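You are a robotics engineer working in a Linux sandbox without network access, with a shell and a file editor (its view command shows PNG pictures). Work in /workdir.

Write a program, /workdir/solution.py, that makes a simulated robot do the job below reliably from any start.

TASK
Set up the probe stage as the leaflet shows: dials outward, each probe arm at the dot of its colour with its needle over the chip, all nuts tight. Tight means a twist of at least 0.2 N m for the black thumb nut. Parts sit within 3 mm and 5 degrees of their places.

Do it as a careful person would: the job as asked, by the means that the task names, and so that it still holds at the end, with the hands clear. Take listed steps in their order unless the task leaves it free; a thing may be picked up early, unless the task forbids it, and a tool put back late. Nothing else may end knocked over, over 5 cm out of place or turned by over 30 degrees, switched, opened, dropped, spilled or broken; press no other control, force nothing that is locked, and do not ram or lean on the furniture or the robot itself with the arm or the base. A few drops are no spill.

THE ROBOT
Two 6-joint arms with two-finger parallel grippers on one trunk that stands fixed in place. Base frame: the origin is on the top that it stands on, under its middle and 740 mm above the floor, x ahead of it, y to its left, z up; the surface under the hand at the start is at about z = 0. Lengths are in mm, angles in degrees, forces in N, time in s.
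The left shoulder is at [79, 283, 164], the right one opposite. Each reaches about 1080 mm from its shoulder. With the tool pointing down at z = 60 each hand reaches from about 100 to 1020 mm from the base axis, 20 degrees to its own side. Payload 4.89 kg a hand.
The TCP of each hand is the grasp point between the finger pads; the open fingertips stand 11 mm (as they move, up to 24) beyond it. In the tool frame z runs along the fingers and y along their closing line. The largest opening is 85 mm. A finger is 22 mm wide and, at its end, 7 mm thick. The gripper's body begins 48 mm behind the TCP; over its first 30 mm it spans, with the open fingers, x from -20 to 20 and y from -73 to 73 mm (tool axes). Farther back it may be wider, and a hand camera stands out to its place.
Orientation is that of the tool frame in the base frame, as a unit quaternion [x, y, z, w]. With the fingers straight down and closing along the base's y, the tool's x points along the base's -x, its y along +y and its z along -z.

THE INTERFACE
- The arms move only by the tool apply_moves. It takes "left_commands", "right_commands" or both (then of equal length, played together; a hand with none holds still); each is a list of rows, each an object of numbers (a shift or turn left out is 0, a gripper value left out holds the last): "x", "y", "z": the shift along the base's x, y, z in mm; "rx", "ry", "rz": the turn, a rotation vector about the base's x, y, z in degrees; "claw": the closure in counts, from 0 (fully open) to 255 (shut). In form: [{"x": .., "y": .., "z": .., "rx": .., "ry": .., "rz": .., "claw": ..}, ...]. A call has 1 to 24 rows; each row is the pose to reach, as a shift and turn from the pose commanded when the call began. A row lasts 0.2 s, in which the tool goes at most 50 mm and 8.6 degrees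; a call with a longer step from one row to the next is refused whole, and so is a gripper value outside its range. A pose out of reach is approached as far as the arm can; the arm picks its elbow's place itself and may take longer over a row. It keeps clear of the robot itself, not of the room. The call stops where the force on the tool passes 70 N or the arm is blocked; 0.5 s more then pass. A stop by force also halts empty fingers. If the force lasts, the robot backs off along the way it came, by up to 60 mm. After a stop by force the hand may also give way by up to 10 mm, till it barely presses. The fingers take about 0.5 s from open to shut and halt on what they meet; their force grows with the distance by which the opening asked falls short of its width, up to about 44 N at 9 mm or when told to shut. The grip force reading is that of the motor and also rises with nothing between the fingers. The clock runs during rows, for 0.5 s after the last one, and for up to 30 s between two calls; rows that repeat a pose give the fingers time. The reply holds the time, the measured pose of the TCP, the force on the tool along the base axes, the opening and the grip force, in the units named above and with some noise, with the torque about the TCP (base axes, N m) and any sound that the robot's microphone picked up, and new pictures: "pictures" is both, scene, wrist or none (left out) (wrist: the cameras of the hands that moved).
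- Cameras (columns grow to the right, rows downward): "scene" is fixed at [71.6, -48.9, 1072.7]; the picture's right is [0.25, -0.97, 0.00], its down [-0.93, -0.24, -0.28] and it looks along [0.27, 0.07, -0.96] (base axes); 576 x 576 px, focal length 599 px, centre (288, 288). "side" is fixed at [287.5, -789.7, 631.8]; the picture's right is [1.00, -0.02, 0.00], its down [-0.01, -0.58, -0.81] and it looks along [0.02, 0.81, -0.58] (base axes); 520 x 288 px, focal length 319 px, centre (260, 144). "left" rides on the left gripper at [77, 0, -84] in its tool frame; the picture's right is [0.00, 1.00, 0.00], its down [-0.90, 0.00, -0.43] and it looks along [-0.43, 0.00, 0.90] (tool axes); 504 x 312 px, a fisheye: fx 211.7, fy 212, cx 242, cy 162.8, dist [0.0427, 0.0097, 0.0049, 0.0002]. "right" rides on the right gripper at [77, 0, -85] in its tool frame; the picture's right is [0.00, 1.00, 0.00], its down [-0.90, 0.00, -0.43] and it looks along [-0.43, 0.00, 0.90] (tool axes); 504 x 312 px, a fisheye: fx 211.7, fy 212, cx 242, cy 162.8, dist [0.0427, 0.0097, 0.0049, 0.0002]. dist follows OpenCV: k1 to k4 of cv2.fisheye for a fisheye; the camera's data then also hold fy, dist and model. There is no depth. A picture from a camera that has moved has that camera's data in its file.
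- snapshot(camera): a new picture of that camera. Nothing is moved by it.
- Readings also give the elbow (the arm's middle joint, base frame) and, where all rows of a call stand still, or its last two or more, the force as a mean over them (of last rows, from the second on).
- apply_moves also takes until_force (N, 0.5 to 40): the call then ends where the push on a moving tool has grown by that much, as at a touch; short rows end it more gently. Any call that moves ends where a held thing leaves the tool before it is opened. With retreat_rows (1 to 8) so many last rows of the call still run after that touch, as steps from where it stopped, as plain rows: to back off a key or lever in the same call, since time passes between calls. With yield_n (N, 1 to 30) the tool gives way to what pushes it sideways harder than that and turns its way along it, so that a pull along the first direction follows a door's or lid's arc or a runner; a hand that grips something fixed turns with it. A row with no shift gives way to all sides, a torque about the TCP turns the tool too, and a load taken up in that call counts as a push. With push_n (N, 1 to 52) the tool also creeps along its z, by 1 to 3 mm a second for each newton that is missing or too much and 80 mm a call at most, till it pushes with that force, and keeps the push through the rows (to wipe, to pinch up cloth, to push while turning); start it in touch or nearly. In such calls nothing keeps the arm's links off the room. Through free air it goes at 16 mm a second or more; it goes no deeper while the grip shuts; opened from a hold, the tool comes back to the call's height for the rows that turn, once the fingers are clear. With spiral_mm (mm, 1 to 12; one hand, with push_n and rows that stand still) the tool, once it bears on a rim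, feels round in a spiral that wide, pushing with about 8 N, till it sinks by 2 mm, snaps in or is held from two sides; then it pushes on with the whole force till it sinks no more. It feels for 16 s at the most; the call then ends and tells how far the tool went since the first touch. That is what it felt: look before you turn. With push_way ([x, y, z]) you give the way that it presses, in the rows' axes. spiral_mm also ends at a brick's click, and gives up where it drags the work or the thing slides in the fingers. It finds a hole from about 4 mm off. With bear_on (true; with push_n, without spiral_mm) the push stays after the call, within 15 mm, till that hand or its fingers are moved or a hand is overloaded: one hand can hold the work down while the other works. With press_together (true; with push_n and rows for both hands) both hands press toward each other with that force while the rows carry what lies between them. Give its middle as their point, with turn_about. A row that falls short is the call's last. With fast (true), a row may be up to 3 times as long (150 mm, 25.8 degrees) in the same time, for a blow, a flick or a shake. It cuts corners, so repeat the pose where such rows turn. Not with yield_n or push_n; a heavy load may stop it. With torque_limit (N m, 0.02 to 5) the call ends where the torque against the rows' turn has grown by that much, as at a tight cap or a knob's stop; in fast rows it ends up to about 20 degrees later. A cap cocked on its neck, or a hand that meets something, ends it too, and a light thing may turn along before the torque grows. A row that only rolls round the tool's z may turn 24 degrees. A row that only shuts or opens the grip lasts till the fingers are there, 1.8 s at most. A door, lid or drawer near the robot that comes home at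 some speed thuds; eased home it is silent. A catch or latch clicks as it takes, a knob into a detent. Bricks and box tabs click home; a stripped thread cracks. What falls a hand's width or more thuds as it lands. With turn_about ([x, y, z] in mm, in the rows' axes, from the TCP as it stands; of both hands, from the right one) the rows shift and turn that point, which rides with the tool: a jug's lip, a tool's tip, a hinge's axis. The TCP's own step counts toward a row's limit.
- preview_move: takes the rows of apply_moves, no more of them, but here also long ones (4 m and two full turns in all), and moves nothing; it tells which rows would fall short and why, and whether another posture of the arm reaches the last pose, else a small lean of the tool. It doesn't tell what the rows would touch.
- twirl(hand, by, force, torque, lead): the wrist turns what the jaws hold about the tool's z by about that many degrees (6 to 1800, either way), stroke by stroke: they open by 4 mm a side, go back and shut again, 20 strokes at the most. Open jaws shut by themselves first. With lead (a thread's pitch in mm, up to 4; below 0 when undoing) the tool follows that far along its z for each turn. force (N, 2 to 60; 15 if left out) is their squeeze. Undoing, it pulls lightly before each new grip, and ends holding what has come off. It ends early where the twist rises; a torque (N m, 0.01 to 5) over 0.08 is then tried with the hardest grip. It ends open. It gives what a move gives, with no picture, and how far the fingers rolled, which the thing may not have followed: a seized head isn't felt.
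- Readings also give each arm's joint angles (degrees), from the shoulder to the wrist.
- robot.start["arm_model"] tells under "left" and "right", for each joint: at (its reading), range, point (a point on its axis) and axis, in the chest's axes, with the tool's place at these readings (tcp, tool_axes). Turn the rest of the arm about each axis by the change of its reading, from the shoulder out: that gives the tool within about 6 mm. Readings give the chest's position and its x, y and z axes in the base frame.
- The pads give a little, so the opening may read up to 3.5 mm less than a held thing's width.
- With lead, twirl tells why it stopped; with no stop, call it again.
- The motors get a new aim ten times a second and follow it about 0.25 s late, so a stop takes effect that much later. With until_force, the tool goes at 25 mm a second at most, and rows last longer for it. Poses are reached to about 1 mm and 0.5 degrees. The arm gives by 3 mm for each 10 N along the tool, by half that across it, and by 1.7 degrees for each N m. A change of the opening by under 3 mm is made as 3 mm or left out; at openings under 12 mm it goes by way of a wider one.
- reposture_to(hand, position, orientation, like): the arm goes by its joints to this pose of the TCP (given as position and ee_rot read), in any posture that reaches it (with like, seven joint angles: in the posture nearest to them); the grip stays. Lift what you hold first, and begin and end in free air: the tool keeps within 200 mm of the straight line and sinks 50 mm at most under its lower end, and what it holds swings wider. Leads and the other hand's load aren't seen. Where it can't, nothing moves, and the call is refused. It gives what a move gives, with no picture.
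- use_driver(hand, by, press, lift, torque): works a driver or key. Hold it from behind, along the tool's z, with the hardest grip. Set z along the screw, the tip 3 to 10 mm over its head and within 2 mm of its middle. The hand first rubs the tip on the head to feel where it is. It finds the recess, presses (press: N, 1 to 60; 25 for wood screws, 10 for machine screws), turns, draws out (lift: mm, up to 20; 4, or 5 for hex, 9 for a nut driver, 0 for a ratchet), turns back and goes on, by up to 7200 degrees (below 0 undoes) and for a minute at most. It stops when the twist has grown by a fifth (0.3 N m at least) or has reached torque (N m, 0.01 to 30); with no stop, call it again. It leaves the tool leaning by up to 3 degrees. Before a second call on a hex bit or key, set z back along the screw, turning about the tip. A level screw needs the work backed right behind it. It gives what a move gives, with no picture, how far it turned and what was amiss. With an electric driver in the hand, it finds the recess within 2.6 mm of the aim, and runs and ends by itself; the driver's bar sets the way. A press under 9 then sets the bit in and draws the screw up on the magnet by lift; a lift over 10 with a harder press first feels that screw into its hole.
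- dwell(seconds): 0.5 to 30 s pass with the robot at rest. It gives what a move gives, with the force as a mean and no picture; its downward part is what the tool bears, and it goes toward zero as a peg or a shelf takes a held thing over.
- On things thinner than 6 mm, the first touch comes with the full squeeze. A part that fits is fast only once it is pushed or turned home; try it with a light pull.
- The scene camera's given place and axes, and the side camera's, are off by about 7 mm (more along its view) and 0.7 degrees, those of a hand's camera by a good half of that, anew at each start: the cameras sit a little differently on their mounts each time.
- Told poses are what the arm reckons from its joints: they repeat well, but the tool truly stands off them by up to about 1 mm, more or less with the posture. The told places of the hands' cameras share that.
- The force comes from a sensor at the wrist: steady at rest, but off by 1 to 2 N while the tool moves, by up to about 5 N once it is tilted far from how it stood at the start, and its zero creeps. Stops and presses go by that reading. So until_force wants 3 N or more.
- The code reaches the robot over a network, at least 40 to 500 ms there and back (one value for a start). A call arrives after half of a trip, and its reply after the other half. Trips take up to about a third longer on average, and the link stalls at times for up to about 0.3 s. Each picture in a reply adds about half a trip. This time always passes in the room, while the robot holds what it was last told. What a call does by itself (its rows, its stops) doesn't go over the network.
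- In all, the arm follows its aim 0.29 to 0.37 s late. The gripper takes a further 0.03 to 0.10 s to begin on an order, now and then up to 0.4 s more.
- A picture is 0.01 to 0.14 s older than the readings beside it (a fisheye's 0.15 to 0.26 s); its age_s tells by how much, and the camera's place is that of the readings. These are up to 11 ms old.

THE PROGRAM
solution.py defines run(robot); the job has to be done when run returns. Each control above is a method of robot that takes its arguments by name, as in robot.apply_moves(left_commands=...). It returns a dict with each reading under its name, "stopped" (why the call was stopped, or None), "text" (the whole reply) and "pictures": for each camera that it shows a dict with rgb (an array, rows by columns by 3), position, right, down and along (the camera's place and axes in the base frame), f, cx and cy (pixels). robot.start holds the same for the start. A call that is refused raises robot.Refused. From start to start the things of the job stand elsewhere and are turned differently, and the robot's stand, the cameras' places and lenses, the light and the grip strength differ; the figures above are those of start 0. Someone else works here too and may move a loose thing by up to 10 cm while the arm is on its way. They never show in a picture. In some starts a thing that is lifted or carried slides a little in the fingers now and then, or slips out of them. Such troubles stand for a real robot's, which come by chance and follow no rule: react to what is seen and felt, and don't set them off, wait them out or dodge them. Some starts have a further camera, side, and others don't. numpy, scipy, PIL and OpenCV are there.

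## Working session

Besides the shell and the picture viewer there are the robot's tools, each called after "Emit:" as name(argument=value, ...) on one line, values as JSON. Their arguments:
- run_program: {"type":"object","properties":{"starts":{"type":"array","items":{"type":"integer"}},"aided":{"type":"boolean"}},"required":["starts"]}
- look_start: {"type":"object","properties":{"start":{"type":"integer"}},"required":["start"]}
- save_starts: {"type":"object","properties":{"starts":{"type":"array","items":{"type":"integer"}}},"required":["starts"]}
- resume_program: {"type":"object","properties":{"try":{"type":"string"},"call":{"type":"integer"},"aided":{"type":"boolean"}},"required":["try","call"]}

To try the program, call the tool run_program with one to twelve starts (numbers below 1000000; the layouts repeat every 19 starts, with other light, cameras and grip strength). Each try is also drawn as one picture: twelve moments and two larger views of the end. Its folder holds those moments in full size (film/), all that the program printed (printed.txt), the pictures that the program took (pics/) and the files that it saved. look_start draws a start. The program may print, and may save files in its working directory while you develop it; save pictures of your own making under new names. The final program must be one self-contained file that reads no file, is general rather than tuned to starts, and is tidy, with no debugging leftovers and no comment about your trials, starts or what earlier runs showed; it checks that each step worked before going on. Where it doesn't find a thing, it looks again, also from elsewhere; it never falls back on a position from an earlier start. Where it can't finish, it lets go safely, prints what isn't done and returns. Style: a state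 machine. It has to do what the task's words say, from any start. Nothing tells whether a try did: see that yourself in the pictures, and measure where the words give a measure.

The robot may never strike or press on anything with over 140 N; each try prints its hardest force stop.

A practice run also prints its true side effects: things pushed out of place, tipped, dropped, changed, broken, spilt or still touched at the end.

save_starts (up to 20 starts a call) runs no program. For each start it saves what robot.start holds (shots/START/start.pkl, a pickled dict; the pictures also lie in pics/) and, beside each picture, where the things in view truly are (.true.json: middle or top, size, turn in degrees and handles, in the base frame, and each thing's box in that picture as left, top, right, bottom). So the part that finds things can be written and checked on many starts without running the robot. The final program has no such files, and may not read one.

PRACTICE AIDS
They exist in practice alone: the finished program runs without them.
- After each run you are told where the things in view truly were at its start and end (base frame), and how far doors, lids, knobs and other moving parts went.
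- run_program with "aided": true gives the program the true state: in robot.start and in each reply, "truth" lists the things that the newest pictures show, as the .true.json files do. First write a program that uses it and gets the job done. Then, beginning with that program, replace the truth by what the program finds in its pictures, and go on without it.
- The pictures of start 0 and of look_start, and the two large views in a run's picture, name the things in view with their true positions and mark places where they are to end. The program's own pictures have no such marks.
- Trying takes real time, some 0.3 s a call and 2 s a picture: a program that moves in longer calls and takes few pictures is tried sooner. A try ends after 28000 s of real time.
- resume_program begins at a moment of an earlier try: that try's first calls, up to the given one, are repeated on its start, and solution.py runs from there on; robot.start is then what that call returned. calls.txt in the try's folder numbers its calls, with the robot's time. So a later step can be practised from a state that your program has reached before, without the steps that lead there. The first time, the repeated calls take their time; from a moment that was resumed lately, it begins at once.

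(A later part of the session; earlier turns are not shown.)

Emit:
run_program(starts=[1915,3815,5715,3807,5707,3802,3808,3818,3812,3806,3811,3803], aided=true)

```text
start 1915: the program ran to its end; ended at 1634 s after 692 calls; force stops 0; side effects: none; picture: runs/022_start1915/film.png
truly, at the start (base frame, mm): brass chuck middle [385.0, 225.0, 16.0], turned 16.0 degrees; chip carrier middle [459.0, -366.0, 16.0], turned -123.0 degrees; probe positioner middle [24.0, -108.0, 17.0], turned -141.0 degrees; red probe arm middle [237.0, -317.0, 14.0], turned -124.0 degrees; probe positioner middle [317.0, -352.0, 25.0], turned -89.0 degrees; blue probe arm middle [138.0, 104.0, 6.0], turned -104.0 degrees; probe positioner middle [148.0, 200.0, 17.0], turned -95.0 degrees; yellow probe arm middle [104.0, -313.0, 6.0], turned -32.0 degrees; probe positioner middle [230.0, -454.0, 25.0], turned -74.0 degrees; green probe arm middle [302.0, 84.0, 14.0], turned 87.0 degrees; black thumb nut middle [167.0, -479.0, 15.0], turned 137.0 degrees; black thumb nut middle [228.0, 187.0, 15.0], turned -124.0 degrees; black thumb nut middle [281.0, -475.0, 15.0], turned -164.0 degrees; black thumb nut middle [89.0, 221.0, 7.0], turned -176.0 degrees; probe stage leaflet middle [605.0, -32.0, 133.0], turned -91.0 degrees; pink kit board middle [325.0, -110.0, 8.0], turned -90.0 degrees
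truly, at the end (base frame, mm): brass chuck middle [272.0, -110.0, 34.0], turned 7.0 degrees; chip carrier middle [271.0, -110.0, 46.0], turned -89.0 degrees; probe positioner middle [225.0, -34.0, 43.0], turned 122.0 degrees; red probe arm middle [301.0, -63.0, 60.0], turned 57.0 degrees; probe positioner middle [319.0, -185.0, 43.0], turned -58.0 degrees; blue probe arm middle [300.0, -156.0, 60.0], turned -58.0 degrees; probe positioner middle [319.0, -35.0, 43.0], turned 58.0 degrees; yellow probe arm middle [243.0, -63.0, 60.0], turned 122.0 degrees; probe positioner middle [224.0, -185.0, 43.0], turned -122.0 degrees; green probe arm middle [243.0, -156.0, 60.0], turned -122.0 degrees; black thumb nut middle [228.0, -179.0, 75.0], turned 105.0 degrees; black thumb nut middle [229.0, -40.0, 75.0], turned -141.0 degrees; black thumb nut middle [315.0, -179.0, 75.0], turned 162.0 degrees; black thumb nut middle [316.0, -40.0, 75.0], turned 158.0 degrees; probe stage leaflet middle [605.0, -32.0, 133.0], turned -91.0 degrees; pink kit board middle [325.0, -110.0, 8.0], turned -90.0 degrees
inspect: the thumb nut is no longer there
The probe stage is set up and all nuts are tight.
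sim 1634 s, real 2005 s, 160 pictures

start 3815: the program ran to its end; ended at 847 s after 519 calls; force stops 0; side effects: none; picture: runs/022_start3815/film.png
truly, at the start (base frame, mm): brass chuck middle [385.0, 225.0, 16.0], turned 16.0 degrees; chip carrier middle [459.0, -366.0, 16.0], turned -123.0 degrees; probe positioner middle [24.0, -108.0, 17.0], turned -141.0 degrees; red probe arm middle [237.0, -317.0, 14.0], turned -124.0 degrees; probe positioner middle [317.0, -352.0, 25.0], turned -89.0 degrees; blue probe arm middle [138.0, 104.0, 6.0], turned -104.0 degrees; probe positioner middle [148.0, 200.0, 17.0], turned -95.0 degrees; yellow probe arm middle [104.0, -313.0, 6.0], turned -32.0 degrees; probe positioner middle [230.0, -454.0, 25.0], turned -74.0 degrees; green probe arm middle [302.0, 84.0, 14.0], turned 87.0 degrees; black thumb nut middle [167.0, -479.0, 15.0], turned 137.0 degrees; black thumb nut middle [228.0, 187.0, 15.0], turned -124.0 degrees; black thumb nut middle [281.0, -475.0, 15.0], turned -164.0 degrees; black thumb nut middle [89.0, 221.0, 7.0], turned -176.0 degrees; probe stage leaflet middle [605.0, -32.0, 133.0], turned -91.0 degrees
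truly, at the end (base frame, mm): brass chuck middle [273.0, -110.0, 34.0], turned 8.0 degrees; chip carrier middle [273.0, -110.0, 46.0], turned -90.0 degrees; probe positioner middle [226.0, -35.0, 43.0], turned 122.0 degrees; red probe arm middle [301.0, -63.0, 61.0], turned 58.0 degrees; probe positioner middle [320.0, -185.0, 43.0], turned -58.0 degrees; blue probe arm middle [302.0, -157.0, 61.0], turned -58.0 degrees; probe positioner middle [320.0, -35.0, 43.0], turned 58.0 degrees; yellow probe arm middle [45.0, -252.0, 6.0], turned -35.0 degrees; probe positioner middle [226.0, -185.0, 43.0], turned -122.0 degrees; green probe arm middle [244.0, -157.0, 61.0], turned -122.0 degrees; black thumb nut middle [167.0, -479.0, 15.0], turned 137.0 degrees; black thumb nut middle [228.0, 187.0, 15.0], turned -124.0 degrees; black thumb nut middle [281.0, -475.0, 15.0], turned -164.0 degrees; black thumb nut middle [89.0, 221.0, 7.0], turned -176.0 degrees; probe stage leaflet middle [605.0, -32.0, 133.0], turned -91.0 degrees; pink kit board middle [325.0, -110.0, 8.0], turned -90.0 degrees
make_room: there is no way to take the yellow probe arm
make_room: there is no way to take the yellow probe arm
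make_room: there is no way to take the yellow probe arm
make_room: there is no way to take the yellow probe arm
make_room: there is no way to take the yellow probe arm
Not done: the yellow probe arm at the yellow dot, the thumb nut at the red dot, the thumb nut at the yellow dot, the thumb nut at the green dot, the thumb nut at the blue dot
sim 847 s, real 841 s, 124 pictures

start 5715: the program ran to its end; ended at 1587 s after 777 calls; force stops 0; side effects: none; picture: runs/022_start5715/film.png
truly, at the start (base frame, mm): brass chuck middle [385.0, 225.0, 16.0], turned 16.0 degrees; chip carrier middle [459.0, -366.0, 16.0], turned -123.0 degrees; probe positioner middle [24.0, -108.0, 17.0], turned -141.0 degrees; red probe arm middle [236.0, -317.0, 14.0], turned -124.0 degrees; probe positioner middle [317.0, -352.0, 25.0], turned -89.0 degrees; blue probe arm middle [138.0, 104.0, 6.0], turned -104.0 degrees; probe positioner middle [148.0, 200.0, 17.0], turned -95.0 degrees; yellow probe arm middle [104.0, -313.0, 6.0], turned -32.0 degrees; probe positioner middle [230.0, -454.0, 25.0], turned -75.0 degrees; green probe arm middle [302.0, 84.0, 14.0], turned 87.0 degrees; black thumb nut middle [167.0, -479.0, 15.0], turned 137.0 degrees; black thumb nut middle [228.0, 187.0, 15.0], turned -124.0 degrees; black thumb nut middle [281.0, -475.0, 15.0], turned -164.0 degrees; black thumb nut middle [89.0, 221.0, 7.0], turned -177.0 degrees; probe stage leaflet middle [605.0, -32.0, 133.0], turned -91.0 degrees; pink kit board middle [325.0, -110.0, 8.0], turned -90.0 degrees
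truly, at the end (base frame, mm): brass chuck middle [271.0, -110.0, 34.0], turned 15.0 degrees; chip carrier middle [271.0, -111.0, 46.0], turned -90.0 degrees; probe positioner middle [224.0, -35.0, 43.0], turned 122.0 degrees; red probe arm middle [301.0, -64.0, 60.0], turned 58.0 degrees; probe positioner middle [318.0, -185.0, 43.0], turned -58.0 degrees; blue probe arm middle [301.0, -157.0, 60.0], turned -58.0 degrees; probe positioner middle [319.0, -35.0, 43.0], turned 58.0 degrees; yellow probe arm middle [242.0, -63.0, 60.0], turned 122.0 degrees; probe positioner middle [224.0, -185.0, 43.0], turned -122.0 degrees; green probe arm middle [242.0, -156.0, 60.0], turned -122.0 degrees; black thumb nut middle [315.0, -180.0, 75.0], turned 92.0 degrees; black thumb nut middle [228.0, -40.0, 75.0], turned -144.0 degrees; black thumb nut middle [228.0, -179.0, 75.0], turned 179.0 degrees; black thumb nut middle [315.0, -41.0, 75.0], turned 159.0 degrees; probe stage leaflet middle [605.0, -32.0, 133.0], turned -91.0 degrees; pink kit board middle [325.0, -110.0, 8.0], turned -90.0 degrees
The probe stage is set up and all nuts are tight.
sim 1587 s, real 1989 s, 156 pictures

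start 3807: the program ran to its end; ended at 1536 s after 663 calls; force stops 0; side effects: none; picture: runs/022_start3807/film.png
truly, at the start (base frame, mm): brass chuck middle [436.0, 161.0, 16.0], turned 98.0 degrees; chip carrier middle [355.0, -431.0, 16.0], turned -167.0 degrees; probe positioner middle [74.0, -124.0, 17.0], turned 151.0 degrees; red probe arm middle [302.0, -310.0, 14.0], turned -48.0 degrees; probe positioner middle [227.0, -474.0, 25.0], turned -11.0 degrees; blue probe arm middle [92.0, 143.0, 6.0], turned 32.0 degrees; probe positioner middle [99.0, -47.0, 17.0], turned 37.0 degrees; yellow probe arm middle [201.0, -275.0, 14.0], turned -166.0 degrees; probe positioner middle [306.0, -396.0, 25.0], turned -90.0 degrees; green probe arm middle [250.0, 103.0, 21.0], turned 90.0 degrees; black thumb nut middle [157.0, -471.0, 10.0], turned -71.0 degrees; black thumb nut middle [256.0, 244.0, 15.0], turned -173.0 degrees; black thumb nut middle [257.0, -384.0, 15.0], turned -173.0 degrees; black thumb nut middle [173.0, 256.0, 15.0], turned -148.0 degrees; probe stage leaflet middle [590.0, -110.0, 133.0], turned -90.0 degrees; pink kit board middle [325.0, -110.0, 8.0], turned -90.0 degrees
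truly, at the end (base frame, mm): brass chuck middle [271.0, -110.0, 34.0], turned 109.0 degrees; chip carrier middle [271.0, -110.0, 46.0], turned -91.0 degrees; probe positioner middle [225.0, -35.0, 43.0], turned 122.0 degrees; red probe arm middle [300.0, -63.0, 60.0], turned 58.0 degrees; probe positioner middle [225.0, -185.0, 43.0], turned -122.0 degrees; blue probe arm middle [300.0, -157.0, 60.0], turned -58.0 degrees; probe positioner middle [319.0, -35.0, 43.0], turned 58.0 degrees; yellow probe arm middle [243.0, -63.0, 60.0], turned 122.0 degrees; probe positioner middle [318.0, -185.0, 43.0], turned -57.0 degrees; green probe arm middle [242.0, -157.0, 60.0], turned -122.0 degrees; black thumb nut middle [315.0, -180.0, 75.0], turned -78.0 degrees; black thumb nut middle [228.0, -40.0, 75.0], turned 162.0 degrees; black thumb nut middle [228.0, -179.0, 75.0], turned 177.0 degrees; black thumb nut middle [315.0, -41.0, 75.0], turned -165.0 degrees; probe stage leaflet middle [590.0, -110.0, 133.0], turned -90.0 degrees; pink kit board middle [325.0, -110.0, 8.0], turned -90.0 degrees
The probe stage is set up and all nuts are tight.
sim 1536 s, real 2013 s, 159 pictures

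start 5707: the program ran to its end; ended at 1799 s after 666 calls; force stops 0; side effects: none; picture: runs/022_start5707/film.png
truly, at the start (base frame, mm): brass chuck middle [436.0, 161.0, 16.0], turned 98.0 degrees; chip carrier middle [355.0, -431.0, 16.0], turned -167.0 degrees; probe positioner middle [74.0, -124.0, 17.0], turned 151.0 degrees; red probe arm middle [302.0, -310.0, 14.0], turned -48.0 degrees; probe positioner middle [227.0, -474.0, 25.0], turned -11.0 degrees; blue probe arm middle [92.0, 143.0, 6.0], turned 32.0 degrees; probe positioner middle [99.0, -47.0, 17.0], turned 37.0 degrees; yellow probe arm middle [201.0, -275.0, 14.0], turned -166.0 degrees; probe positioner middle [306.0, -396.0, 25.0], turned -90.0 degrees; green probe arm middle [250.0, 103.0, 21.0], turned 90.0 degrees; black thumb nut middle [157.0, -471.0, 10.0], turned -71.0 degrees; black thumb nut middle [256.0, 244.0, 15.0], turned -173.0 degrees; black thumb nut middle [257.0, -384.0, 15.0], turned -173.0 degrees; black thumb nut middle [173.0, 256.0, 15.0], turned -148.0 degrees; probe stage leaflet middle [590.0, -110.0, 133.0], turned -90.0 degrees; pink kit board middle [325.0, -110.0, 8.0], turned -90.0 degrees
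truly, at the end (base frame, mm): brass chuck middle [272.0, -110.0, 34.0], turned 89.0 degrees; chip carrier middle [272.0, -110.0, 46.0], turned -89.0 degrees; probe positioner middle [226.0, -34.0, 43.0], turned 122.0 degrees; red probe arm middle [300.0, -63.0, 60.0], turned 58.0 degrees; probe positioner middle [225.0, -184.0, 43.0], turned -122.0 degrees; blue probe arm middle [300.0, -156.0, 60.0], turned -57.0 degrees; probe positioner middle [319.0, -34.0, 43.0], turned 58.0 degrees; yellow probe arm middle [242.0, -63.0, 60.0], turned 122.0 degrees; probe positioner middle [319.0, -185.0, 43.0], turned -58.0 degrees; green probe arm middle [242.0, -156.0, 60.0], turned -122.0 degrees; black thumb nut middle [315.0, -179.0, 75.0], turned -78.0 degrees; black thumb nut middle [228.0, -40.0, 75.0], turned 156.0 degrees; black thumb nut middle [228.0, -179.0, 75.0], turned 158.0 degrees; black thumb nut middle [315.0, -40.0, 75.0], turned 127.0 degrees; probe stage leaflet middle [590.0, -110.0, 133.0], turned -90.0 degrees; pink kit board middle [325.0, -110.0, 8.0], turned -90.0 degrees
carry: stopped in row 6 (right hand): the held thing left the tool; the commanded pose is now the measured one
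The probe stage is set up and all nuts are tight.
sim 1799 s, real 2242 s, 163 pictures

start 3802: the program ran to its end; ended at 1659 s after 667 calls; force stops 0; side effects: none; picture: runs/022_start3802/film.png
truly, at the start (base frame, mm): brass chuck middle [467.0, 253.0, 16.0], turned -93.0 degrees; chip carrier middle [380.0, -313.0, 16.0], turned 82.0 degrees; probe positioner middle [29.0, 96.0, 17.0], turned -23.0 degrees; red probe arm middle [310.0, -202.0, 14.0], turned 76.0 degrees; probe positioner middle [296.0, -396.0, 24.0], turned 113.0 degrees; blue probe arm middle [197.0, 203.0, 21.0], turned 90.0 degrees; probe positioner middle [316.0, 178.0, 25.0], turned -120.0 degrees; yellow probe arm middle [206.0, -207.0, 15.0], turned 67.0 degrees; probe positioner middle [4.0, -121.0, 17.0], turned -136.0 degrees; green probe arm middle [231.0, 190.0, 14.0], turned 109.0 degrees; black thumb nut middle [199.0, -288.0, 15.0], turned -118.0 degrees; black thumb nut middle [251.0, 305.0, 15.0], turned -90.0 degrees; black thumb nut middle [288.0, -285.0, 15.0], turned -66.0 degrees; black thumb nut middle [71.0, 176.0, 7.0], turned 41.0 degrees; probe stage leaflet middle [590.0, -10.0, 133.0], turned -90.0 degrees; pink kit board middle [325.0, -10.0, 8.0], turned -90.0 degrees
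truly, at the end (base frame, mm): brass chuck middle [272.0, -11.0, 34.0], turned -89.0 degrees; chip carrier middle [272.0, -10.0, 46.0], turned -90.0 degrees; probe positioner middle [319.0, 65.0, 43.0], turned 58.0 degrees; red probe arm middle [301.0, 36.0, 60.0], turned 58.0 degrees; probe positioner middle [225.0, 65.0, 43.0], turned 122.0 degrees; blue probe arm middle [300.0, -56.0, 60.0], turned -58.0 degrees; probe positioner middle [224.0, -85.0, 43.0], turned -122.0 degrees; yellow probe arm middle [243.0, 37.0, 60.0], turned 122.0 degrees; probe positioner middle [318.0, -85.0, 43.0], turned -59.0 degrees; green probe arm middle [243.0, -56.0, 60.0], turned -122.0 degrees; black thumb nut middle [228.0, -80.0, 75.0], turned -137.0 degrees; black thumb nut middle [315.0, 59.0, 75.0], turned 176.0 degrees; black thumb nut middle [315.0, -80.0, 75.0], turned -91.0 degrees; black thumb nut middle [228.0, 59.0, 75.0], turned -43.0 degrees; probe stage leaflet middle [590.0, -10.0, 133.0], turned -90.0 degrees
The probe stage is set up and all nuts are tight.
sim 1659 s, real 2047 s, 164 pictures

start 3808: the program ran to its end; ended at 1724 s after 724 calls; force stops 0; side effects: none; picture: runs/022_start3808/film.png
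truly, at the start (base frame, mm): brass chuck middle [405.0, 321.0, 16.0], turned -175.0 degrees; chip carrier middle [378.0, -346.0, 16.0], turned 119.0 degrees; probe positioner middle [26.0, 236.0, 17.0], turned 72.0 degrees; red probe arm middle [260.0, -242.0, 25.0], turned 99.0 degrees; probe positioner middle [198.0, -415.0, 14.0], turned 1.0 degrees; blue probe arm middle [127.0, 199.0, 6.0], turned 110.0 degrees; probe positioner middle [316.0, 359.0, 25.0], turned -170.0 degrees; yellow probe arm middle [160.0, -288.0, 10.0], turned 173.0 degrees; probe positioner middle [333.0, -229.0, 25.0], turned 101.0 degrees; green probe arm middle [255.0, 228.0, 21.0], turned -87.0 degrees; black thumb nut middle [198.0, -346.0, 15.0], turned -160.0 degrees; black thumb nut middle [250.0, 344.0, 15.0], turned 55.0 degrees; black thumb nut middle [294.0, -379.0, 15.0], turned -159.0 degrees; black thumb nut middle [158.0, 327.0, 12.0], turned 160.0 degrees; probe stage leaflet middle [599.0, 71.0, 133.0], turned -88.0 degrees; pink kit board middle [325.0, -10.0, 8.0], turned -90.0 degrees
truly, at the end (base frame, mm): brass chuck middle [271.0, -10.0, 34.0], turned -169.0 degrees; chip carrier middle [271.0, -10.0, 46.0], turned -91.0 degrees; probe positioner middle [318.0, 66.0, 43.0], turned 58.0 degrees; red probe arm middle [300.0, 37.0, 60.0], turned 57.0 degrees; probe positioner middle [318.0, -84.0, 43.0], turned -58.0 degrees; blue probe arm middle [301.0, -56.0, 60.0], turned -58.0 degrees; probe positioner middle [224.0, -85.0, 43.0], turned -122.0 degrees; yellow probe arm middle [243.0, 36.0, 60.0], turned 123.0 degrees; probe positioner middle [224.0, 65.0, 43.0], turned 122.0 degrees; green probe arm middle [242.0, -56.0, 60.0], turned -122.0 degrees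; black thumb nut middle [228.0, -80.0, 75.0], turned 175.0 degrees; black thumb nut middle [228.0, 59.0, 75.0], turned -17.0 degrees; black thumb nut middle [315.0, -79.0, 75.0], turned -167.0 degrees; black thumb nut middle [314.0, 60.0, 75.0], turned 141.0 degrees; probe stage leaflet middle [599.0, 71.0, 133.0], turned -88.0 degrees
The probe stage is set up and all nuts are tight.
sim 1724 s, real 2166 s, 169 pictures

start 3818: the program ran to its end; ended at 1921 s after 785 calls; force stops 0; side effects: none; picture: runs/022_start3818/film.png
truly, at the start (base frame, mm): brass chuck middle [377.0, 230.0, 16.0], turned -90.0 degrees; chip carrier middle [408.0, -324.0, 16.0], turned 31.0 degrees; probe positioner middle [104.0, 30.0, 17.0], turned -178.0 degrees; red probe arm middle [250.0, -223.0, 21.0], turned -90.0 degrees; probe positioner middle [110.0, -64.0, 17.0], turned 48.0 degrees; blue probe arm middle [80.0, 222.0, 6.0], turned 2.0 degrees; probe positioner middle [209.0, 335.0, 25.0], turned 91.0 degrees; yellow probe arm middle [197.0, -223.0, 21.0], turned -90.0 degrees; probe positioner middle [324.0, -340.0, 25.0], turned -121.0 degrees; green probe arm middle [266.0, 203.0, 14.0], turned -88.0 degrees; black thumb nut middle [155.0, -271.0, 9.0], turned 20.0 degrees; black thumb nut middle [257.0, 333.0, 15.0], turned -136.0 degrees; black thumb nut middle [244.0, -399.0, 9.0], turned 156.0 degrees; black thumb nut middle [104.0, 320.0, 7.0], turned 85.0 degrees; probe stage leaflet middle [599.0, -29.0, 133.0], turned -90.0 degrees; pink kit board middle [325.0, -10.0, 8.0], turned -90.0 degrees
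truly, at the end (base frame, mm): brass chuck middle [272.0, -11.0, 34.0], turned -103.0 degrees; chip carrier middle [272.0, -10.0, 46.0], turned -91.0 degrees; probe positioner middle [225.0, 65.0, 43.0], turned 122.0 degrees; red probe arm middle [301.0, 35.0, 60.0], turned 57.0 degrees; probe positioner middle [320.0, 64.0, 43.0], turned 57.0 degrees; blue probe arm middle [300.0, -57.0, 60.0], turned -58.0 degrees; probe positioner middle [224.0, -85.0, 43.0], turned -123.0 degrees; yellow probe arm middle [243.0, 36.0, 60.0], turned 122.0 degrees; probe positioner middle [318.0, -86.0, 43.0], turned -58.0 degrees; green probe arm middle [242.0, -56.0, 60.0], turned -122.0 degrees; black thumb nut middle [228.0, -80.0, 75.0], turned 147.0 degrees; black thumb nut middle [316.0, 59.0, 75.0], turned -150.0 degrees; black thumb nut middle [315.0, -80.0, 75.0], turned -5.0 degrees; black thumb nut middle [229.0, 59.0, 75.0], turned 62.0 degrees; probe stage leaflet middle [599.0, -29.0, 133.0], turned -90.0 degrees
insert: the positioner has left the fingers
grasp: stopped in row 5 (right hand): the held thing left the tool; the commanded pose is now the measured one
carry: stopped in row 5 (left hand): the held thing left the tool; the commanded pose is now the measured one
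carry: stopped in row 11 (left hand): the held thing left the tool; the commanded pose is now the measured one
carry: stopped in row 8 (right hand): the held thing left the tool; the commanded pose is now the measured one
The probe stage is set up and all nuts are tight.
sim 1921 s, real 2214 s, 193 pictures

start 3812: the program ran to its end; ended at 1614 s after 708 calls; force stops 0; side effects: none; picture: runs/022_start3812/film.png
truly, at the start (base frame, mm): brass chuck middle [452.0, 258.0, 16.0], turned -122.0 degrees; chip carrier middle [389.0, -336.0, 16.0], turned 1.0 degrees; probe positioner middle [109.0, -66.0, 17.0], turned -5.0 degrees; red probe arm middle [249.0, -269.0, 17.0], turned -90.0 degrees; probe positioner middle [107.0, -184.0, 17.0], turned -173.0 degrees; blue probe arm middle [158.0, 198.0, 8.0], turned 103.0 degrees; probe positioner middle [328.0, 344.0, 25.0], turned -78.0 degrees; yellow probe arm middle [197.0, -223.0, 21.0], turned -90.0 degrees; probe positioner middle [19.0, -158.0, 17.0], turned -163.0 degrees; green probe arm middle [300.0, 204.0, 14.0], turned -37.0 degrees; black thumb nut middle [168.0, -362.0, 15.0], turned -179.0 degrees; black thumb nut middle [213.0, 354.0, 15.0], turned 152.0 degrees; black thumb nut middle [252.0, -399.0, 9.0], turned 94.0 degrees; black thumb nut middle [155.0, 341.0, 9.0], turned 4.0 degrees; probe stage leaflet middle [625.0, 47.0, 133.0], turned -89.0 degrees; pink kit board middle [325.0, -10.0, 8.0], turned -90.0 degrees
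truly, at the end (base frame, mm): brass chuck middle [271.0, -9.0, 34.0], turned -113.0 degrees; chip carrier middle [271.0, -9.0, 46.0], turned -90.0 degrees; probe positioner middle [317.0, -85.0, 43.0], turned -57.0 degrees; red probe arm middle [299.0, 37.0, 60.0], turned 57.0 degrees; probe positioner middle [223.0, -85.0, 43.0], turned -122.0 degrees; blue probe arm middle [298.0, -56.0, 60.0], turned -57.0 degrees; probe positioner middle [317.0, 65.0, 43.0], turned 58.0 degrees; yellow probe arm middle [242.0, 37.0, 60.0], turned 123.0 degrees; probe positioner middle [224.0, 66.0, 43.0], turned 123.0 degrees; green probe arm middle [242.0, -55.0, 60.0], turned -122.0 degrees; black thumb nut middle [227.0, -79.0, 75.0], turned 169.0 degrees; black thumb nut middle [227.0, 60.0, 75.0], turned 121.0 degrees; black thumb nut middle [314.0, -79.0, 75.0], turned 81.0 degrees; black thumb nut middle [314.0, 60.0, 75.0], turned -8.0 degrees; probe stage leaflet middle [625.0, 47.0, 133.0], turned -89.0 degrees
grasp: the hand fell short of its aim
The probe stage is set up and all nuts are tight.
sim 1614 s, real 2099 s, 170 pictures

start 3806: the program ran to its end; ended at 1642 s after 677 calls; force stops 0; side effects: none; picture: runs/022_start3806/film.png
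truly, at the start (base frame, mm): brass chuck middle [420.0, 312.0, 16.0], turned 102.0 degrees; chip carrier middle [401.0, -248.0, 16.0], turned 81.0 degrees; probe positioner middle [79.0, 96.0, 17.0], turned -143.0 degrees; red probe arm middle [250.0, -123.0, 21.0], turned -90.0 degrees; probe positioner middle [314.0, -124.0, 25.0], turned 87.0 degrees; blue probe arm middle [170.0, 360.0, 15.0], turned 179.0 degrees; probe positioner middle [145.0, 301.0, 21.0], turned 118.0 degrees; yellow probe arm middle [197.0, -123.0, 21.0], turned -90.0 degrees; probe positioner middle [306.0, -197.0, 25.0], turned -90.0 degrees; green probe arm middle [287.0, 330.0, 14.0], turned -1.0 degrees; black thumb nut middle [72.0, -238.0, 7.0], turned 97.0 degrees; black thumb nut middle [322.0, 466.0, 15.0], turned 145.0 degrees; black thumb nut middle [245.0, -244.0, 15.0], turned 75.0 degrees; black thumb nut middle [184.0, 460.0, 15.0], turned -165.0 degrees; probe stage leaflet middle [592.0, 93.0, 133.0], turned -90.0 degrees; pink kit board middle [325.0, 90.0, 8.0], turned -90.0 degrees
truly, at the end (base frame, mm): brass chuck middle [272.0, 90.0, 34.0], turned 91.0 degrees; chip carrier middle [273.0, 90.0, 46.0], turned -90.0 degrees; probe positioner middle [225.0, 15.0, 43.0], turned -122.0 degrees; red probe arm middle [300.0, 137.0, 60.0], turned 58.0 degrees; probe positioner middle [318.0, 166.0, 43.0], turned 59.0 degrees; blue probe arm middle [301.0, 44.0, 60.0], turned -57.0 degrees; probe positioner middle [225.0, 165.0, 43.0], turned 122.0 degrees; yellow probe arm middle [243.0, 137.0, 60.0], turned 122.0 degrees; probe positioner middle [319.0, 15.0, 43.0], turned -57.0 degrees; green probe arm middle [243.0, 43.0, 60.0], turned -122.0 degrees; black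 thumb nut middle [316.0, 21.0, 75.0], turned 80.0 degrees; black thumb nut middle [315.0, 160.0, 75.0], turned 138.0 degrees; black thumb nut middle [229.0, 20.0, 75.0], turned 46.0 degrees; black thumb nut middle [228.0, 159.0, 75.0], turned -178.0 degrees
inspect: the chip carrier is no longer there
The probe stage is set up and all nuts are tight.
sim 1642 s, real 2073 s, 162 pictures

start 3811: the program ran to its end; ended at 1970 s after 1060 calls; force stops 0; side effects: none; picture: runs/022_start3811/film.png
truly, at the start (base frame, mm): brass chuck middle [445.0, 330.0, 16.0], turned 154.0 degrees; chip carrier middle [392.0, -201.0, 16.0], turned -93.0 degrees; probe positioner middle [317.0, 472.0, 25.0], turned -118.0 degrees; red probe arm middle [250.0, -123.0, 21.0], turned -90.0 degrees; probe positioner middle [103.0, -20.0, 17.0], turned -104.0 degrees; blue probe arm middle [197.0, 303.0, 21.0], turned 90.0 degrees; probe positioner middle [27.0, 195.0, 17.0], turned 103.0 degrees; yellow probe arm middle [123.0, -135.0, 6.0], turned 48.0 degrees; probe positioner middle [181.0, -290.0, 25.0], turned -102.0 degrees; green probe arm middle [229.0, 313.0, 14.0], turned -89.0 degrees; black thumb nut middle [183.0, -208.0, 15.0], turned 114.0 degrees; black thumb nut middle [251.0, 405.0, 15.0], turned -90.0 degrees; black thumb nut middle [239.0, -280.0, 15.0], turned 62.0 degrees; black thumb nut middle [120.0, 324.0, 7.0], turned -5.0 degrees; probe stage leaflet middle [597.0, 108.0, 133.0], turned -91.0 degrees; pink kit board middle [325.0, 90.0, 8.0], turned -90.0 degrees
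truly, at the end (base frame, mm): brass chuck middle [272.0, 90.0, 34.0], turned 141.0 degrees; chip carrier middle [273.0, 90.0, 46.0], turned -90.0 degrees; probe positioner middle [319.0, 165.0, 43.0], turned 58.0 degrees; red probe arm middle [301.0, 137.0, 60.0], turned 58.0 degrees; probe positioner middle [319.0, 14.0, 43.0], turned -58.0 degrees; blue probe arm middle [301.0, 44.0, 60.0], turned -58.0 degrees; probe positioner middle [225.0, 164.0, 43.0], turned 122.0 degrees; yellow probe arm middle [242.0, 136.0, 60.0], turned 121.0 degrees; probe positioner middle [225.0, 14.0, 43.0], turned -122.0 degrees; green probe arm middle [244.0, 43.0, 60.0], turned -122.0 degrees; black thumb nut middle [229.0, 20.0, 75.0], turned 99.0 degrees; black thumb nut middle [229.0, 159.0, 75.0], turned -98.0 degrees; black thumb nut middle [316.0, 20.0, 75.0], turned 48.0 degrees; black thumb nut middle [315.0, 159.0, 75.0], turned -29.0 degrees
grasp: the chuck is not where it was seen
carry: stopped in row 9 (right hand): the held thing left the tool; the commanded pose is now the measured one
carry: stopped in row 17 (right hand): the held thing left the tool; the commanded pose is now the measured one
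grasp: the hand fell short of its aim
The probe stage is set up and all nuts are tight.
sim 1970 s, real 2430 s, 213 pictures

start 3803: the program ran to its end; ended at 1543 s after 608 calls; force stops 0; side effects: none; picture: runs/022_start3803/film.png
truly, at the start (base frame, mm): brass chuck middle [426.0, 285.0, 16.0], turned -165.0 degrees; chip carrier middle [441.0, -303.0, 16.0], turned -118.0 degrees; probe positioner middle [270.0, 389.0, 21.0], turned -11.0 degrees; red probe arm middle [231.0, -203.0, 18.0], turned -147.0 degrees; probe positioner middle [144.0, -314.0, 17.0], turned 73.0 degrees; blue probe arm middle [143.0, 247.0, 10.0], turned 157.0 degrees; probe positioner middle [336.0, 312.0, 25.0], turned -146.0 degrees; yellow probe arm middle [92.0, -176.0, 6.0], turned -37.0 degrees; probe positioner middle [319.0, -383.0, 25.0], turned -105.0 degrees; green probe arm middle [250.0, 203.0, 21.0], turned 90.0 degrees; black thumb nut middle [193.0, -361.0, 15.0], turned -73.0 degrees; black thumb nut middle [239.0, 283.0, 15.0], turned 90.0 degrees; black thumb nut middle [251.0, -325.0, 15.0], turned -90.0 degrees; black thumb nut middle [28.0, 213.0, 7.0], turned -79.0 degrees; probe stage leaflet middle [603.0, -17.0, 133.0], turned -92.0 degrees
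truly, at the end (base frame, mm): brass chuck middle [272.0, -10.0, 34.0], turned -157.0 degrees; chip carrier middle [272.0, -10.0, 46.0], turned -90.0 degrees; probe positioner middle [319.0, -85.0, 43.0], turned -57.0 degrees; red probe arm middle [301.0, 37.0, 60.0], turned 58.0 degrees; probe positioner middle [319.0, 65.0, 43.0], turned 58.0 degrees; blue probe arm middle [300.0, -56.0, 60.0], turned -57.0 degrees; probe positioner middle [225.0, 65.0, 43.0], turned 122.0 degrees; yellow probe arm middle [243.0, 36.0, 60.0], turned 123.0 degrees; probe positioner middle [225.0, -86.0, 43.0], turned -122.0 degrees; green probe arm middle [243.0, -57.0, 60.0], turned -121.0 degrees; black thumb nut middle [315.0, -79.0, 75.0], turned -81.0 degrees; black thumb nut middle [228.0, 59.0, 75.0], turned 78.0 degrees; black thumb nut middle [229.0, -80.0, 75.0], turned -119.0 degrees; black thumb nut middle [315.0, 60.0, 75.0], turned -99.0 degrees; probe stage leaflet middle [603.0, -17.0, 133.0], turned -92.0 degrees
inspect: the positioner is no longer there
The probe stage is set up and all nuts are tight.
sim 1543 s, real 1919 s, 155 pictures
```

```bash
cd /workdir; grep -H "leant" runs/022*/log.txt | cut -c1-200; n=$(grep -n "INSPECT yellow" runs/022_start3815/log.txt | head -1 | cut -d: -f1); sed -n "$n,\$p" runs/022_start3815/log.txt | sed 's/; the commanded pose.*//' | grep -v "preview refused" | cut -c1-230 | awk '/INSPECT (red|green|blue)/{skip=1} /INSPECT yellow/{skip=0} !skip' | head -70; echo; grep -c "preview refused" runs/022_start3815/log.txt; grep "preview refused" runs/022_start3815/log.txt | tail -4 | cut -c1-420
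```

```text
 593.9 INSPECT yellow probe arm #90
 602.1    seen in [90, 91] [ 125.5 -327.5   -0.6] yaw -31.5 tilt 0.0 sup 0.82 share 0.71 lead 60 | err [-1.6 -0.4 -2.1] yaw -31/-32 tilt 0/1
 602.1 APPROACH yellow probe arm #92
 602.1 MAKE_ROOM yellow probe arm #92
 605.1      apply l 1 {} [ 109.5 -241.7   92.7] F [-0.1  0.8  0. ] o 0.0  
 611.4      apply l 12 {'until_force': 5} [ 159.7 -347.9   29.3] F [-0.9 -1.1  0.6] o 0.0  
 616.6      apply l 22 {'until_force': 10} [  97.  -285.7   25.8] F [-0.8 -1.4  0.3] o 0.0  
 618.4 SEARCH yellow probe arm #92
 626.2    missing {}
 626.2 INSPECT yellow probe arm #94
 637.7    seen in [94, 95, 96] [ 183.4 -108.6   26.3] yaw 88.2 tilt 115.0 sup 0.72 share 0.23 lead 36 | err [141.6 116.4  17.6] yaw 88/-35 tilt 115/1
 637.7 APPROACH yellow probe arm #97
 637.7 MAKE_ROOM yellow probe arm #97
 640.5      apply l 1 {} [ 176.8 -136.8  127.9] F [0.7 1.  0.6] o 0.0  
 651.3      apply l 12 {'until_force': 5} [ 188.6 -150.7   53.3] F [0.1 1.4 0.7] o 0.0  
 656.5      apply l 22 {'until_force': 10} [188.2 -62.2  52.9] F [-0.4  2.   0.4] o 0.0  
 658.4 SEARCH yellow probe arm #97
 665.2    missing {}
 665.2 INSPECT yellow probe arm #99
 701.9    seen in [99, 100, 101, 102, 103] [ 191.7 -109.7   15. ] yaw 90.5 tilt 5.3 sup 0.65 share 0.05 lead 4 | err [146.5 115.3  13.1] yaw 90/-35 tilt 5/1
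 701.9 APPROACH yellow probe arm #104
 701.9 MAKE_ROOM yellow probe arm #104
 701.9 !! make_room: there is no way to take the yellow probe arm
 701.9 RECOVER yellow probe arm #104
 701.9 INSPECT yellow probe arm #104
 734.6    seen in [104, 105, 106, 107, 108] [ 190.9 -109.9   14.7] yaw 90.1 tilt 0.0 sup 0.59 share 0.07 lead 11 | err [146.  115.1  13.2] yaw 90/-35 tilt 0/1
 734.6 APPROACH yellow probe arm #109
 734.6 MAKE_ROOM yellow probe arm #109
 734.6 !! make_room: there is no way to take the yellow probe arm
 734.6 RECOVER yellow probe arm #109
 734.6 INSPECT yellow probe arm #109
 766.8    seen in [109, 110, 111, 112, 113] [ 192.1 -109.9   15.2] yaw 90.1 tilt 6.2 sup 0.66 share 0.08 lead 4 | err [146.7 115.1  13.4] yaw 90/-35 tilt 6/1
 766.8 APPROACH yellow probe arm #114
 766.8 MAKE_ROOM yellow probe arm #114
 766.8 !! make_room: there is no way to take the yellow probe arm
 766.8 RECOVER yellow probe arm #114
 766.8 INSPECT yellow probe arm #114
 798.9    seen in [114, 115, 116, 117, 118] [ 191.8 -109.8   15.1] yaw 90.0 tilt 5.0 sup 0.68 share 0.09 lead 2 | err [146.4 115.2  13.5] yaw 90/-35 tilt 5/1
 798.9 APPROACH yellow probe arm #119
 798.9 MAKE_ROOM yellow probe arm #119
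 798.9 !! make_room: there is no way to take the yellow probe arm
 798.9 RECOVER yellow probe arm #119
 798.9 INSPECT yellow probe arm #119
 830.9    seen in [119, 120, 121, 122, 123] [ 191.5 -109.8   15.1] yaw 90.1 tilt 4.3 sup 0.67 share 0.09 lead 10 | err [146.3 115.1  13.4] yaw 90/-35 tilt 4/1
 830.9 APPROACH yellow probe arm #124
 830.9 MAKE_ROOM yellow probe arm #124
 830.9 !! make_room: there is no way to take the yellow probe arm
 839.9      apply l 1 {} [430.3 286.1 370. ] F [-0.8  0.4  0.3] o 85.3  
 847.1 !! Not done: the yellow probe arm at the yellow dot, the thumb nut at the red dot, the thumb nut at the yellow dot, the thumb nut at the green dot, the thumb nut at the blue dot

16
 276.9    preview refused left [430.1 285.6 369.2] [ 233.8 -466.5   87.2] other [ 452.3 -454.6  370.3] left hand would fall short: row 22, 23, 24 (row 22: the arm would meet the robot's body; short by 21.0 mm and 1.0 degrees; no clear posture reaches the last pose from here; it does with the tool turned by [-26.0, 15.0, 0.0] degrees about the base axes)
 276.9    preview refused left [430.1 285.6 369.2] [ 233.8 -466.5   87.2] other [ 452.3 -454.6  370.3] left hand would fall short: row 20, 21, 22 (row 20: the arm would meet the robot's body; short by 21.0 mm and 2.0 degrees; no clear posture reaches the last pose from here; it does with the tool turned by [-26.0, 15.0, 0.0] degrees about the base axes)
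 276.9    preview refused left [430.1 285.6 369.2] [ 233.8 -466.5   87.2] other [ 452.3 -454.6  370.3] left hand would fall short: row 20, 21, 22 (row 20: the arm would meet the robot's body; short by 21.0 mm and 2.0 degrees; no clear posture reaches the last pose from here; it does with the tool turned by [-26.0, 15.0, 0.0] degrees about the base axes)
 276.9    preview refused left [430.1 285.6 369.2] [ 233.8 -466.5   87.2] other [ 452.3 -454.6  370.3] left hand would fall short: row 22, 23, 24 (row 22: the arm would meet the robot's body; short by 18.0 mm and 1.0 degrees; no clear posture reaches the last pose from here; it does with the tool turned by [-26.0, 15.0, 0.0] degrees about the base axes)
```

```bash
cd /workdir && for r in 3811 3812; do echo == $r; grep -B9 "fell short of its aim" runs/022_start$r/log.txt | sed 's/; the commanded pose.*//' | cut -c1-420; done; echo; for r in 1915 5715; do echo == $r;  grep -A14 "INSPECT yellow" runs/022_start$r/log.txt | grep -v "preview refused" | cut -c1-200 | head -34; done
```

```text
== 3811
1024.2 APPROACH thumb nut #161
1024.2    plan 1 right lean 14/15 yaw 128 tip [0.9 3.3 5.9] cost 11 slack 14
1027.2      apply r 1 {} [135.2 238.6  93.8] F [ 1.4 -1.  -0.9] o 40.4  
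1033.8 GRASP thumb nut #161
1033.8    hover #161 shift [-0.2  0.5  0. ] yaw 0.0 sup 0.73 share 0.97 | err [-0.9  0.5 -0.3] yaw -127/-5 tilt 4/0
1035.2      apply r 2 {} [130.3 314.7  52.8] F [ 1.8 -0.4  0.2] o 40.0  
1038.0      apply r 10 {'until_force': 6} [125.6 318.3  28.9] F [ 1.8 -1.  -0.3] o 40.0  
1039.5      apply r 2 {} [125.6 318.3  29. ] F [ 2.  -0.8  0.1] o 25.9  
1040.8      apply r 5 {} [125.4 318.5  53.1] F [ 1.3 -0.5 -0.9] o 25.9  ["right hand out of reach, approached as far as the arm can: row 3 (row 3: the arm would meet the robot's body; short by 5.0 mm and 0.0 degrees)"]
1040.8 !! grasp: the hand fell short of its aim
== 3812
1339.7 APPROACH thumb nut #148
1339.7    plan 1 right lean 10/15 yaw 142 tip [-0.5  0.   6.9] cost 7 slack 14
1342.0      apply r 1 {} [ 430.2 -286.5  369.5] F [-0.6 -1.1 -1.2] o 40.1  
1354.0 GRASP thumb nut #148
1354.0    hover #148 shift [ 1.9  1.  -0. ] yaw -0.0 sup 0.73 share 0.91 | err [ 1.  -0.1 -0.1] yaw -40/4 tilt 12/14
1355.3      apply r 2 {} [156.2 332.1  56.5] F [ 0.4 -1.8 -0.6] o 40.1  
1357.9      apply r 10 {'until_force': 6} [154.9 337.7  31.9] F [-0.2 -1.8 -1. ] o 40.1  
1359.9      apply r 2 {} [154.9 337.7  32. ] F [ 0.  -1.7 -0.8] o 25.6  
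1361.4      apply r 5 {} [154.7 337.5  65. ] F [ 0.2 -1.5 -1.2] o 25.6  ['right hand out of reach, approached as far as the arm can: row 4 (row 4: the arm would meet the other arm; short by 6.0 mm and 0.0 degrees)']
1361.4 !! grasp: the hand fell short of its aim

== 1915
 535.9 INSPECT yellow probe arm #81
 544.3    seen in [81, 82] [ 126.3 -328.6   -0.5] yaw -32.6 tilt 5.1 sup 0.73 share 0.66 lead 64 | err [-0.1 -0.8 -1.1] yaw -33/-32 tilt 5/1
 544.3 APPROACH yellow probe arm #83
 544.3 MAKE_ROOM yellow probe arm #83
 547.0      apply l 1 {} [ 110.5 -241.7   92.6] F [0.6 0.7 0.6] o 0.0  
 553.1      apply l 12 {'until_force': 5} [ 161.3 -348.1   34. ] F [2.  4.4 0.3] o 0.0  
 558.4      apply l 22 {'until_force': 10} [  98.  -286.4   26.1] F [2.5 3.  0.6] o 0.0  
 560.2 SEARCH yellow probe arm #83
 567.8    missing {}
 567.8 INSPECT yellow probe arm #85
 572.7    seen in [85, 86] [  67.8 -269.    -0.1] yaw -35.7 tilt 4.1 sup 0.76 share 0.68 lead 65 | err [ 0.1 -1.  -1.1] yaw -36/-37 tilt 4/1
 572.7 APPROACH yellow probe arm #87
 572.7    plan 1 left lean 4/0 yaw 144 tip [-2.   0.   6.1] cost 6 slack 8
 574.7      apply l 1 {} [  79.7 -258.7   83.3] F [1.6 2.6 0.6] o 20.1  
 578.1 GRASP yellow probe arm #87
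 578.1    hover #87 shift [-0.3  0.4  0. ] yaw -1.4 sup 0.79 share 0.65 | err [ 0.1 -0.2 -1.1] yaw -37/-37 tilt 4/1
 579.6      apply l 2 {} [  69.1 -265.4   55.3] F [1.  1.4 0.6] o 20.1  
 582.4      apply l 10 {'until_force': 6} [  67.5 -265.9   29.7] F [0.8 0.8 0.4] o 20.1  
 584.0      apply l 2 {} [  67.5 -265.9   29.8] F [0.7 0.7 0.7] o 12.4  
 585.8 CARRY yellow probe arm #88
 585.8    in hand #88 fit 0 shift [0.3 1.  0. ] turn [ 0.2 -0.5  0.3] sup 0.72 | err [-0.2 -0.5 -1.1] yaw -38/-37 tilt 4/1
 593.2 INSERT the yellow probe arm at the yellow dot #89
 593.2    in hand #89 fit 0 shift [-0.5  0.3  0.1] turn [ 0.2 -1.7  0.5] sup 0.65 | err [ 0.4  0.3 -0.4] yaw 121/122 tilt 1/4
 593.2    stage [ 272.8 -109.3   -0. ] d [-0.3 -0.1  0.1] sup 0.76
== 5715
 574.1 INSPECT yellow probe arm #89
 581.5    seen in [89, 90] [ 125.3 -329.5   -1.3] yaw -32.6 tilt 4.2 sup 0.80 share 0.67 lead 35 | err [-1.2 -1.8 -2.1] yaw -33/-32 tilt 4/1
 581.5 APPROACH yellow probe arm #91
 581.5 MAKE_ROOM yellow probe arm #91
 584.3      apply l 1 {} [ 109.5 -241.8   92.5] F [0.7 0.8 0.5] o 0.0  
 590.1      apply l 12 {'until_force': 5} [ 159.2 -349.3   31.7] F [-0.3 -0.9  0.3] o 0.0  
 595.3      apply l 22 {'until_force': 10} [  97.8 -286.9   26. ] F [ 0.  -1.3  0.5] o 0.0  
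 597.0 SEARCH yellow probe arm #91
 604.2    missing {}
 604.2 INSPECT yellow probe arm #93
 608.5    seen in [93, 94] [  67.1 -270.3   -0.3] yaw -37.9 tilt 4.5 sup 0.77 share 0.71 lead 89 | err [ 0.1 -1.5 -0.8] yaw -38/-38 tilt 5/1
 608.5 APPROACH yellow probe arm #95
 608.5    plan 1 left lean 5/0 yaw 142 tip [-13.    0.    6.1] cost 17 slack 14
 610.4      apply l 1 {} [  78.5 -260.4   83.8] F [-0.9 -1.  -0.3] o 26.4  
 614.5 GRASP yellow probe arm #95
 614.5    hover #95 shift [-0.2  0.7  0. ] yaw -0.2 sup 0.83 share 0.60 | err [-0.  -0.8 -0.8] yaw -38/-38 tilt 4/1
 615.8      apply l 2 {} [  60.5 -259.8   55.3] F [0.2 0.1 0. ] o 26.4  
 618.5      apply l 10 {'until_force': 6} [  59.1 -260.9   30.6] F [ 0.3 -0.2  0.5] o 26.4  
 620.0      apply l 2 {} [  59.1 -260.9   30.7] F [ 0.1 -0.3  0.6] o 12.0  
 621.7 CARRY yellow probe arm #96
 621.7    in hand #96 fit 0 shift [0.  0.5 0.1] turn [0.2 1.  0.4] sup 0.77 | err [ 0.1 -0.7 -0.7] yaw -38/-38 tilt 4/1
 628.7 INSERT the yellow probe arm at the yellow dot #97
 628.7    in hand #97 fit 0 shift [-1.   0.1  0.1] turn [ 0.2 -0.2  0.6] sup 0.75 | err [ 0.8 -0.5 -0.1] yaw 122/122 tilt 2/4
 628.7    stage [ 272.7 -110.4    0.2] d [-0.7  0.2  0. ] sup 0.78
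```

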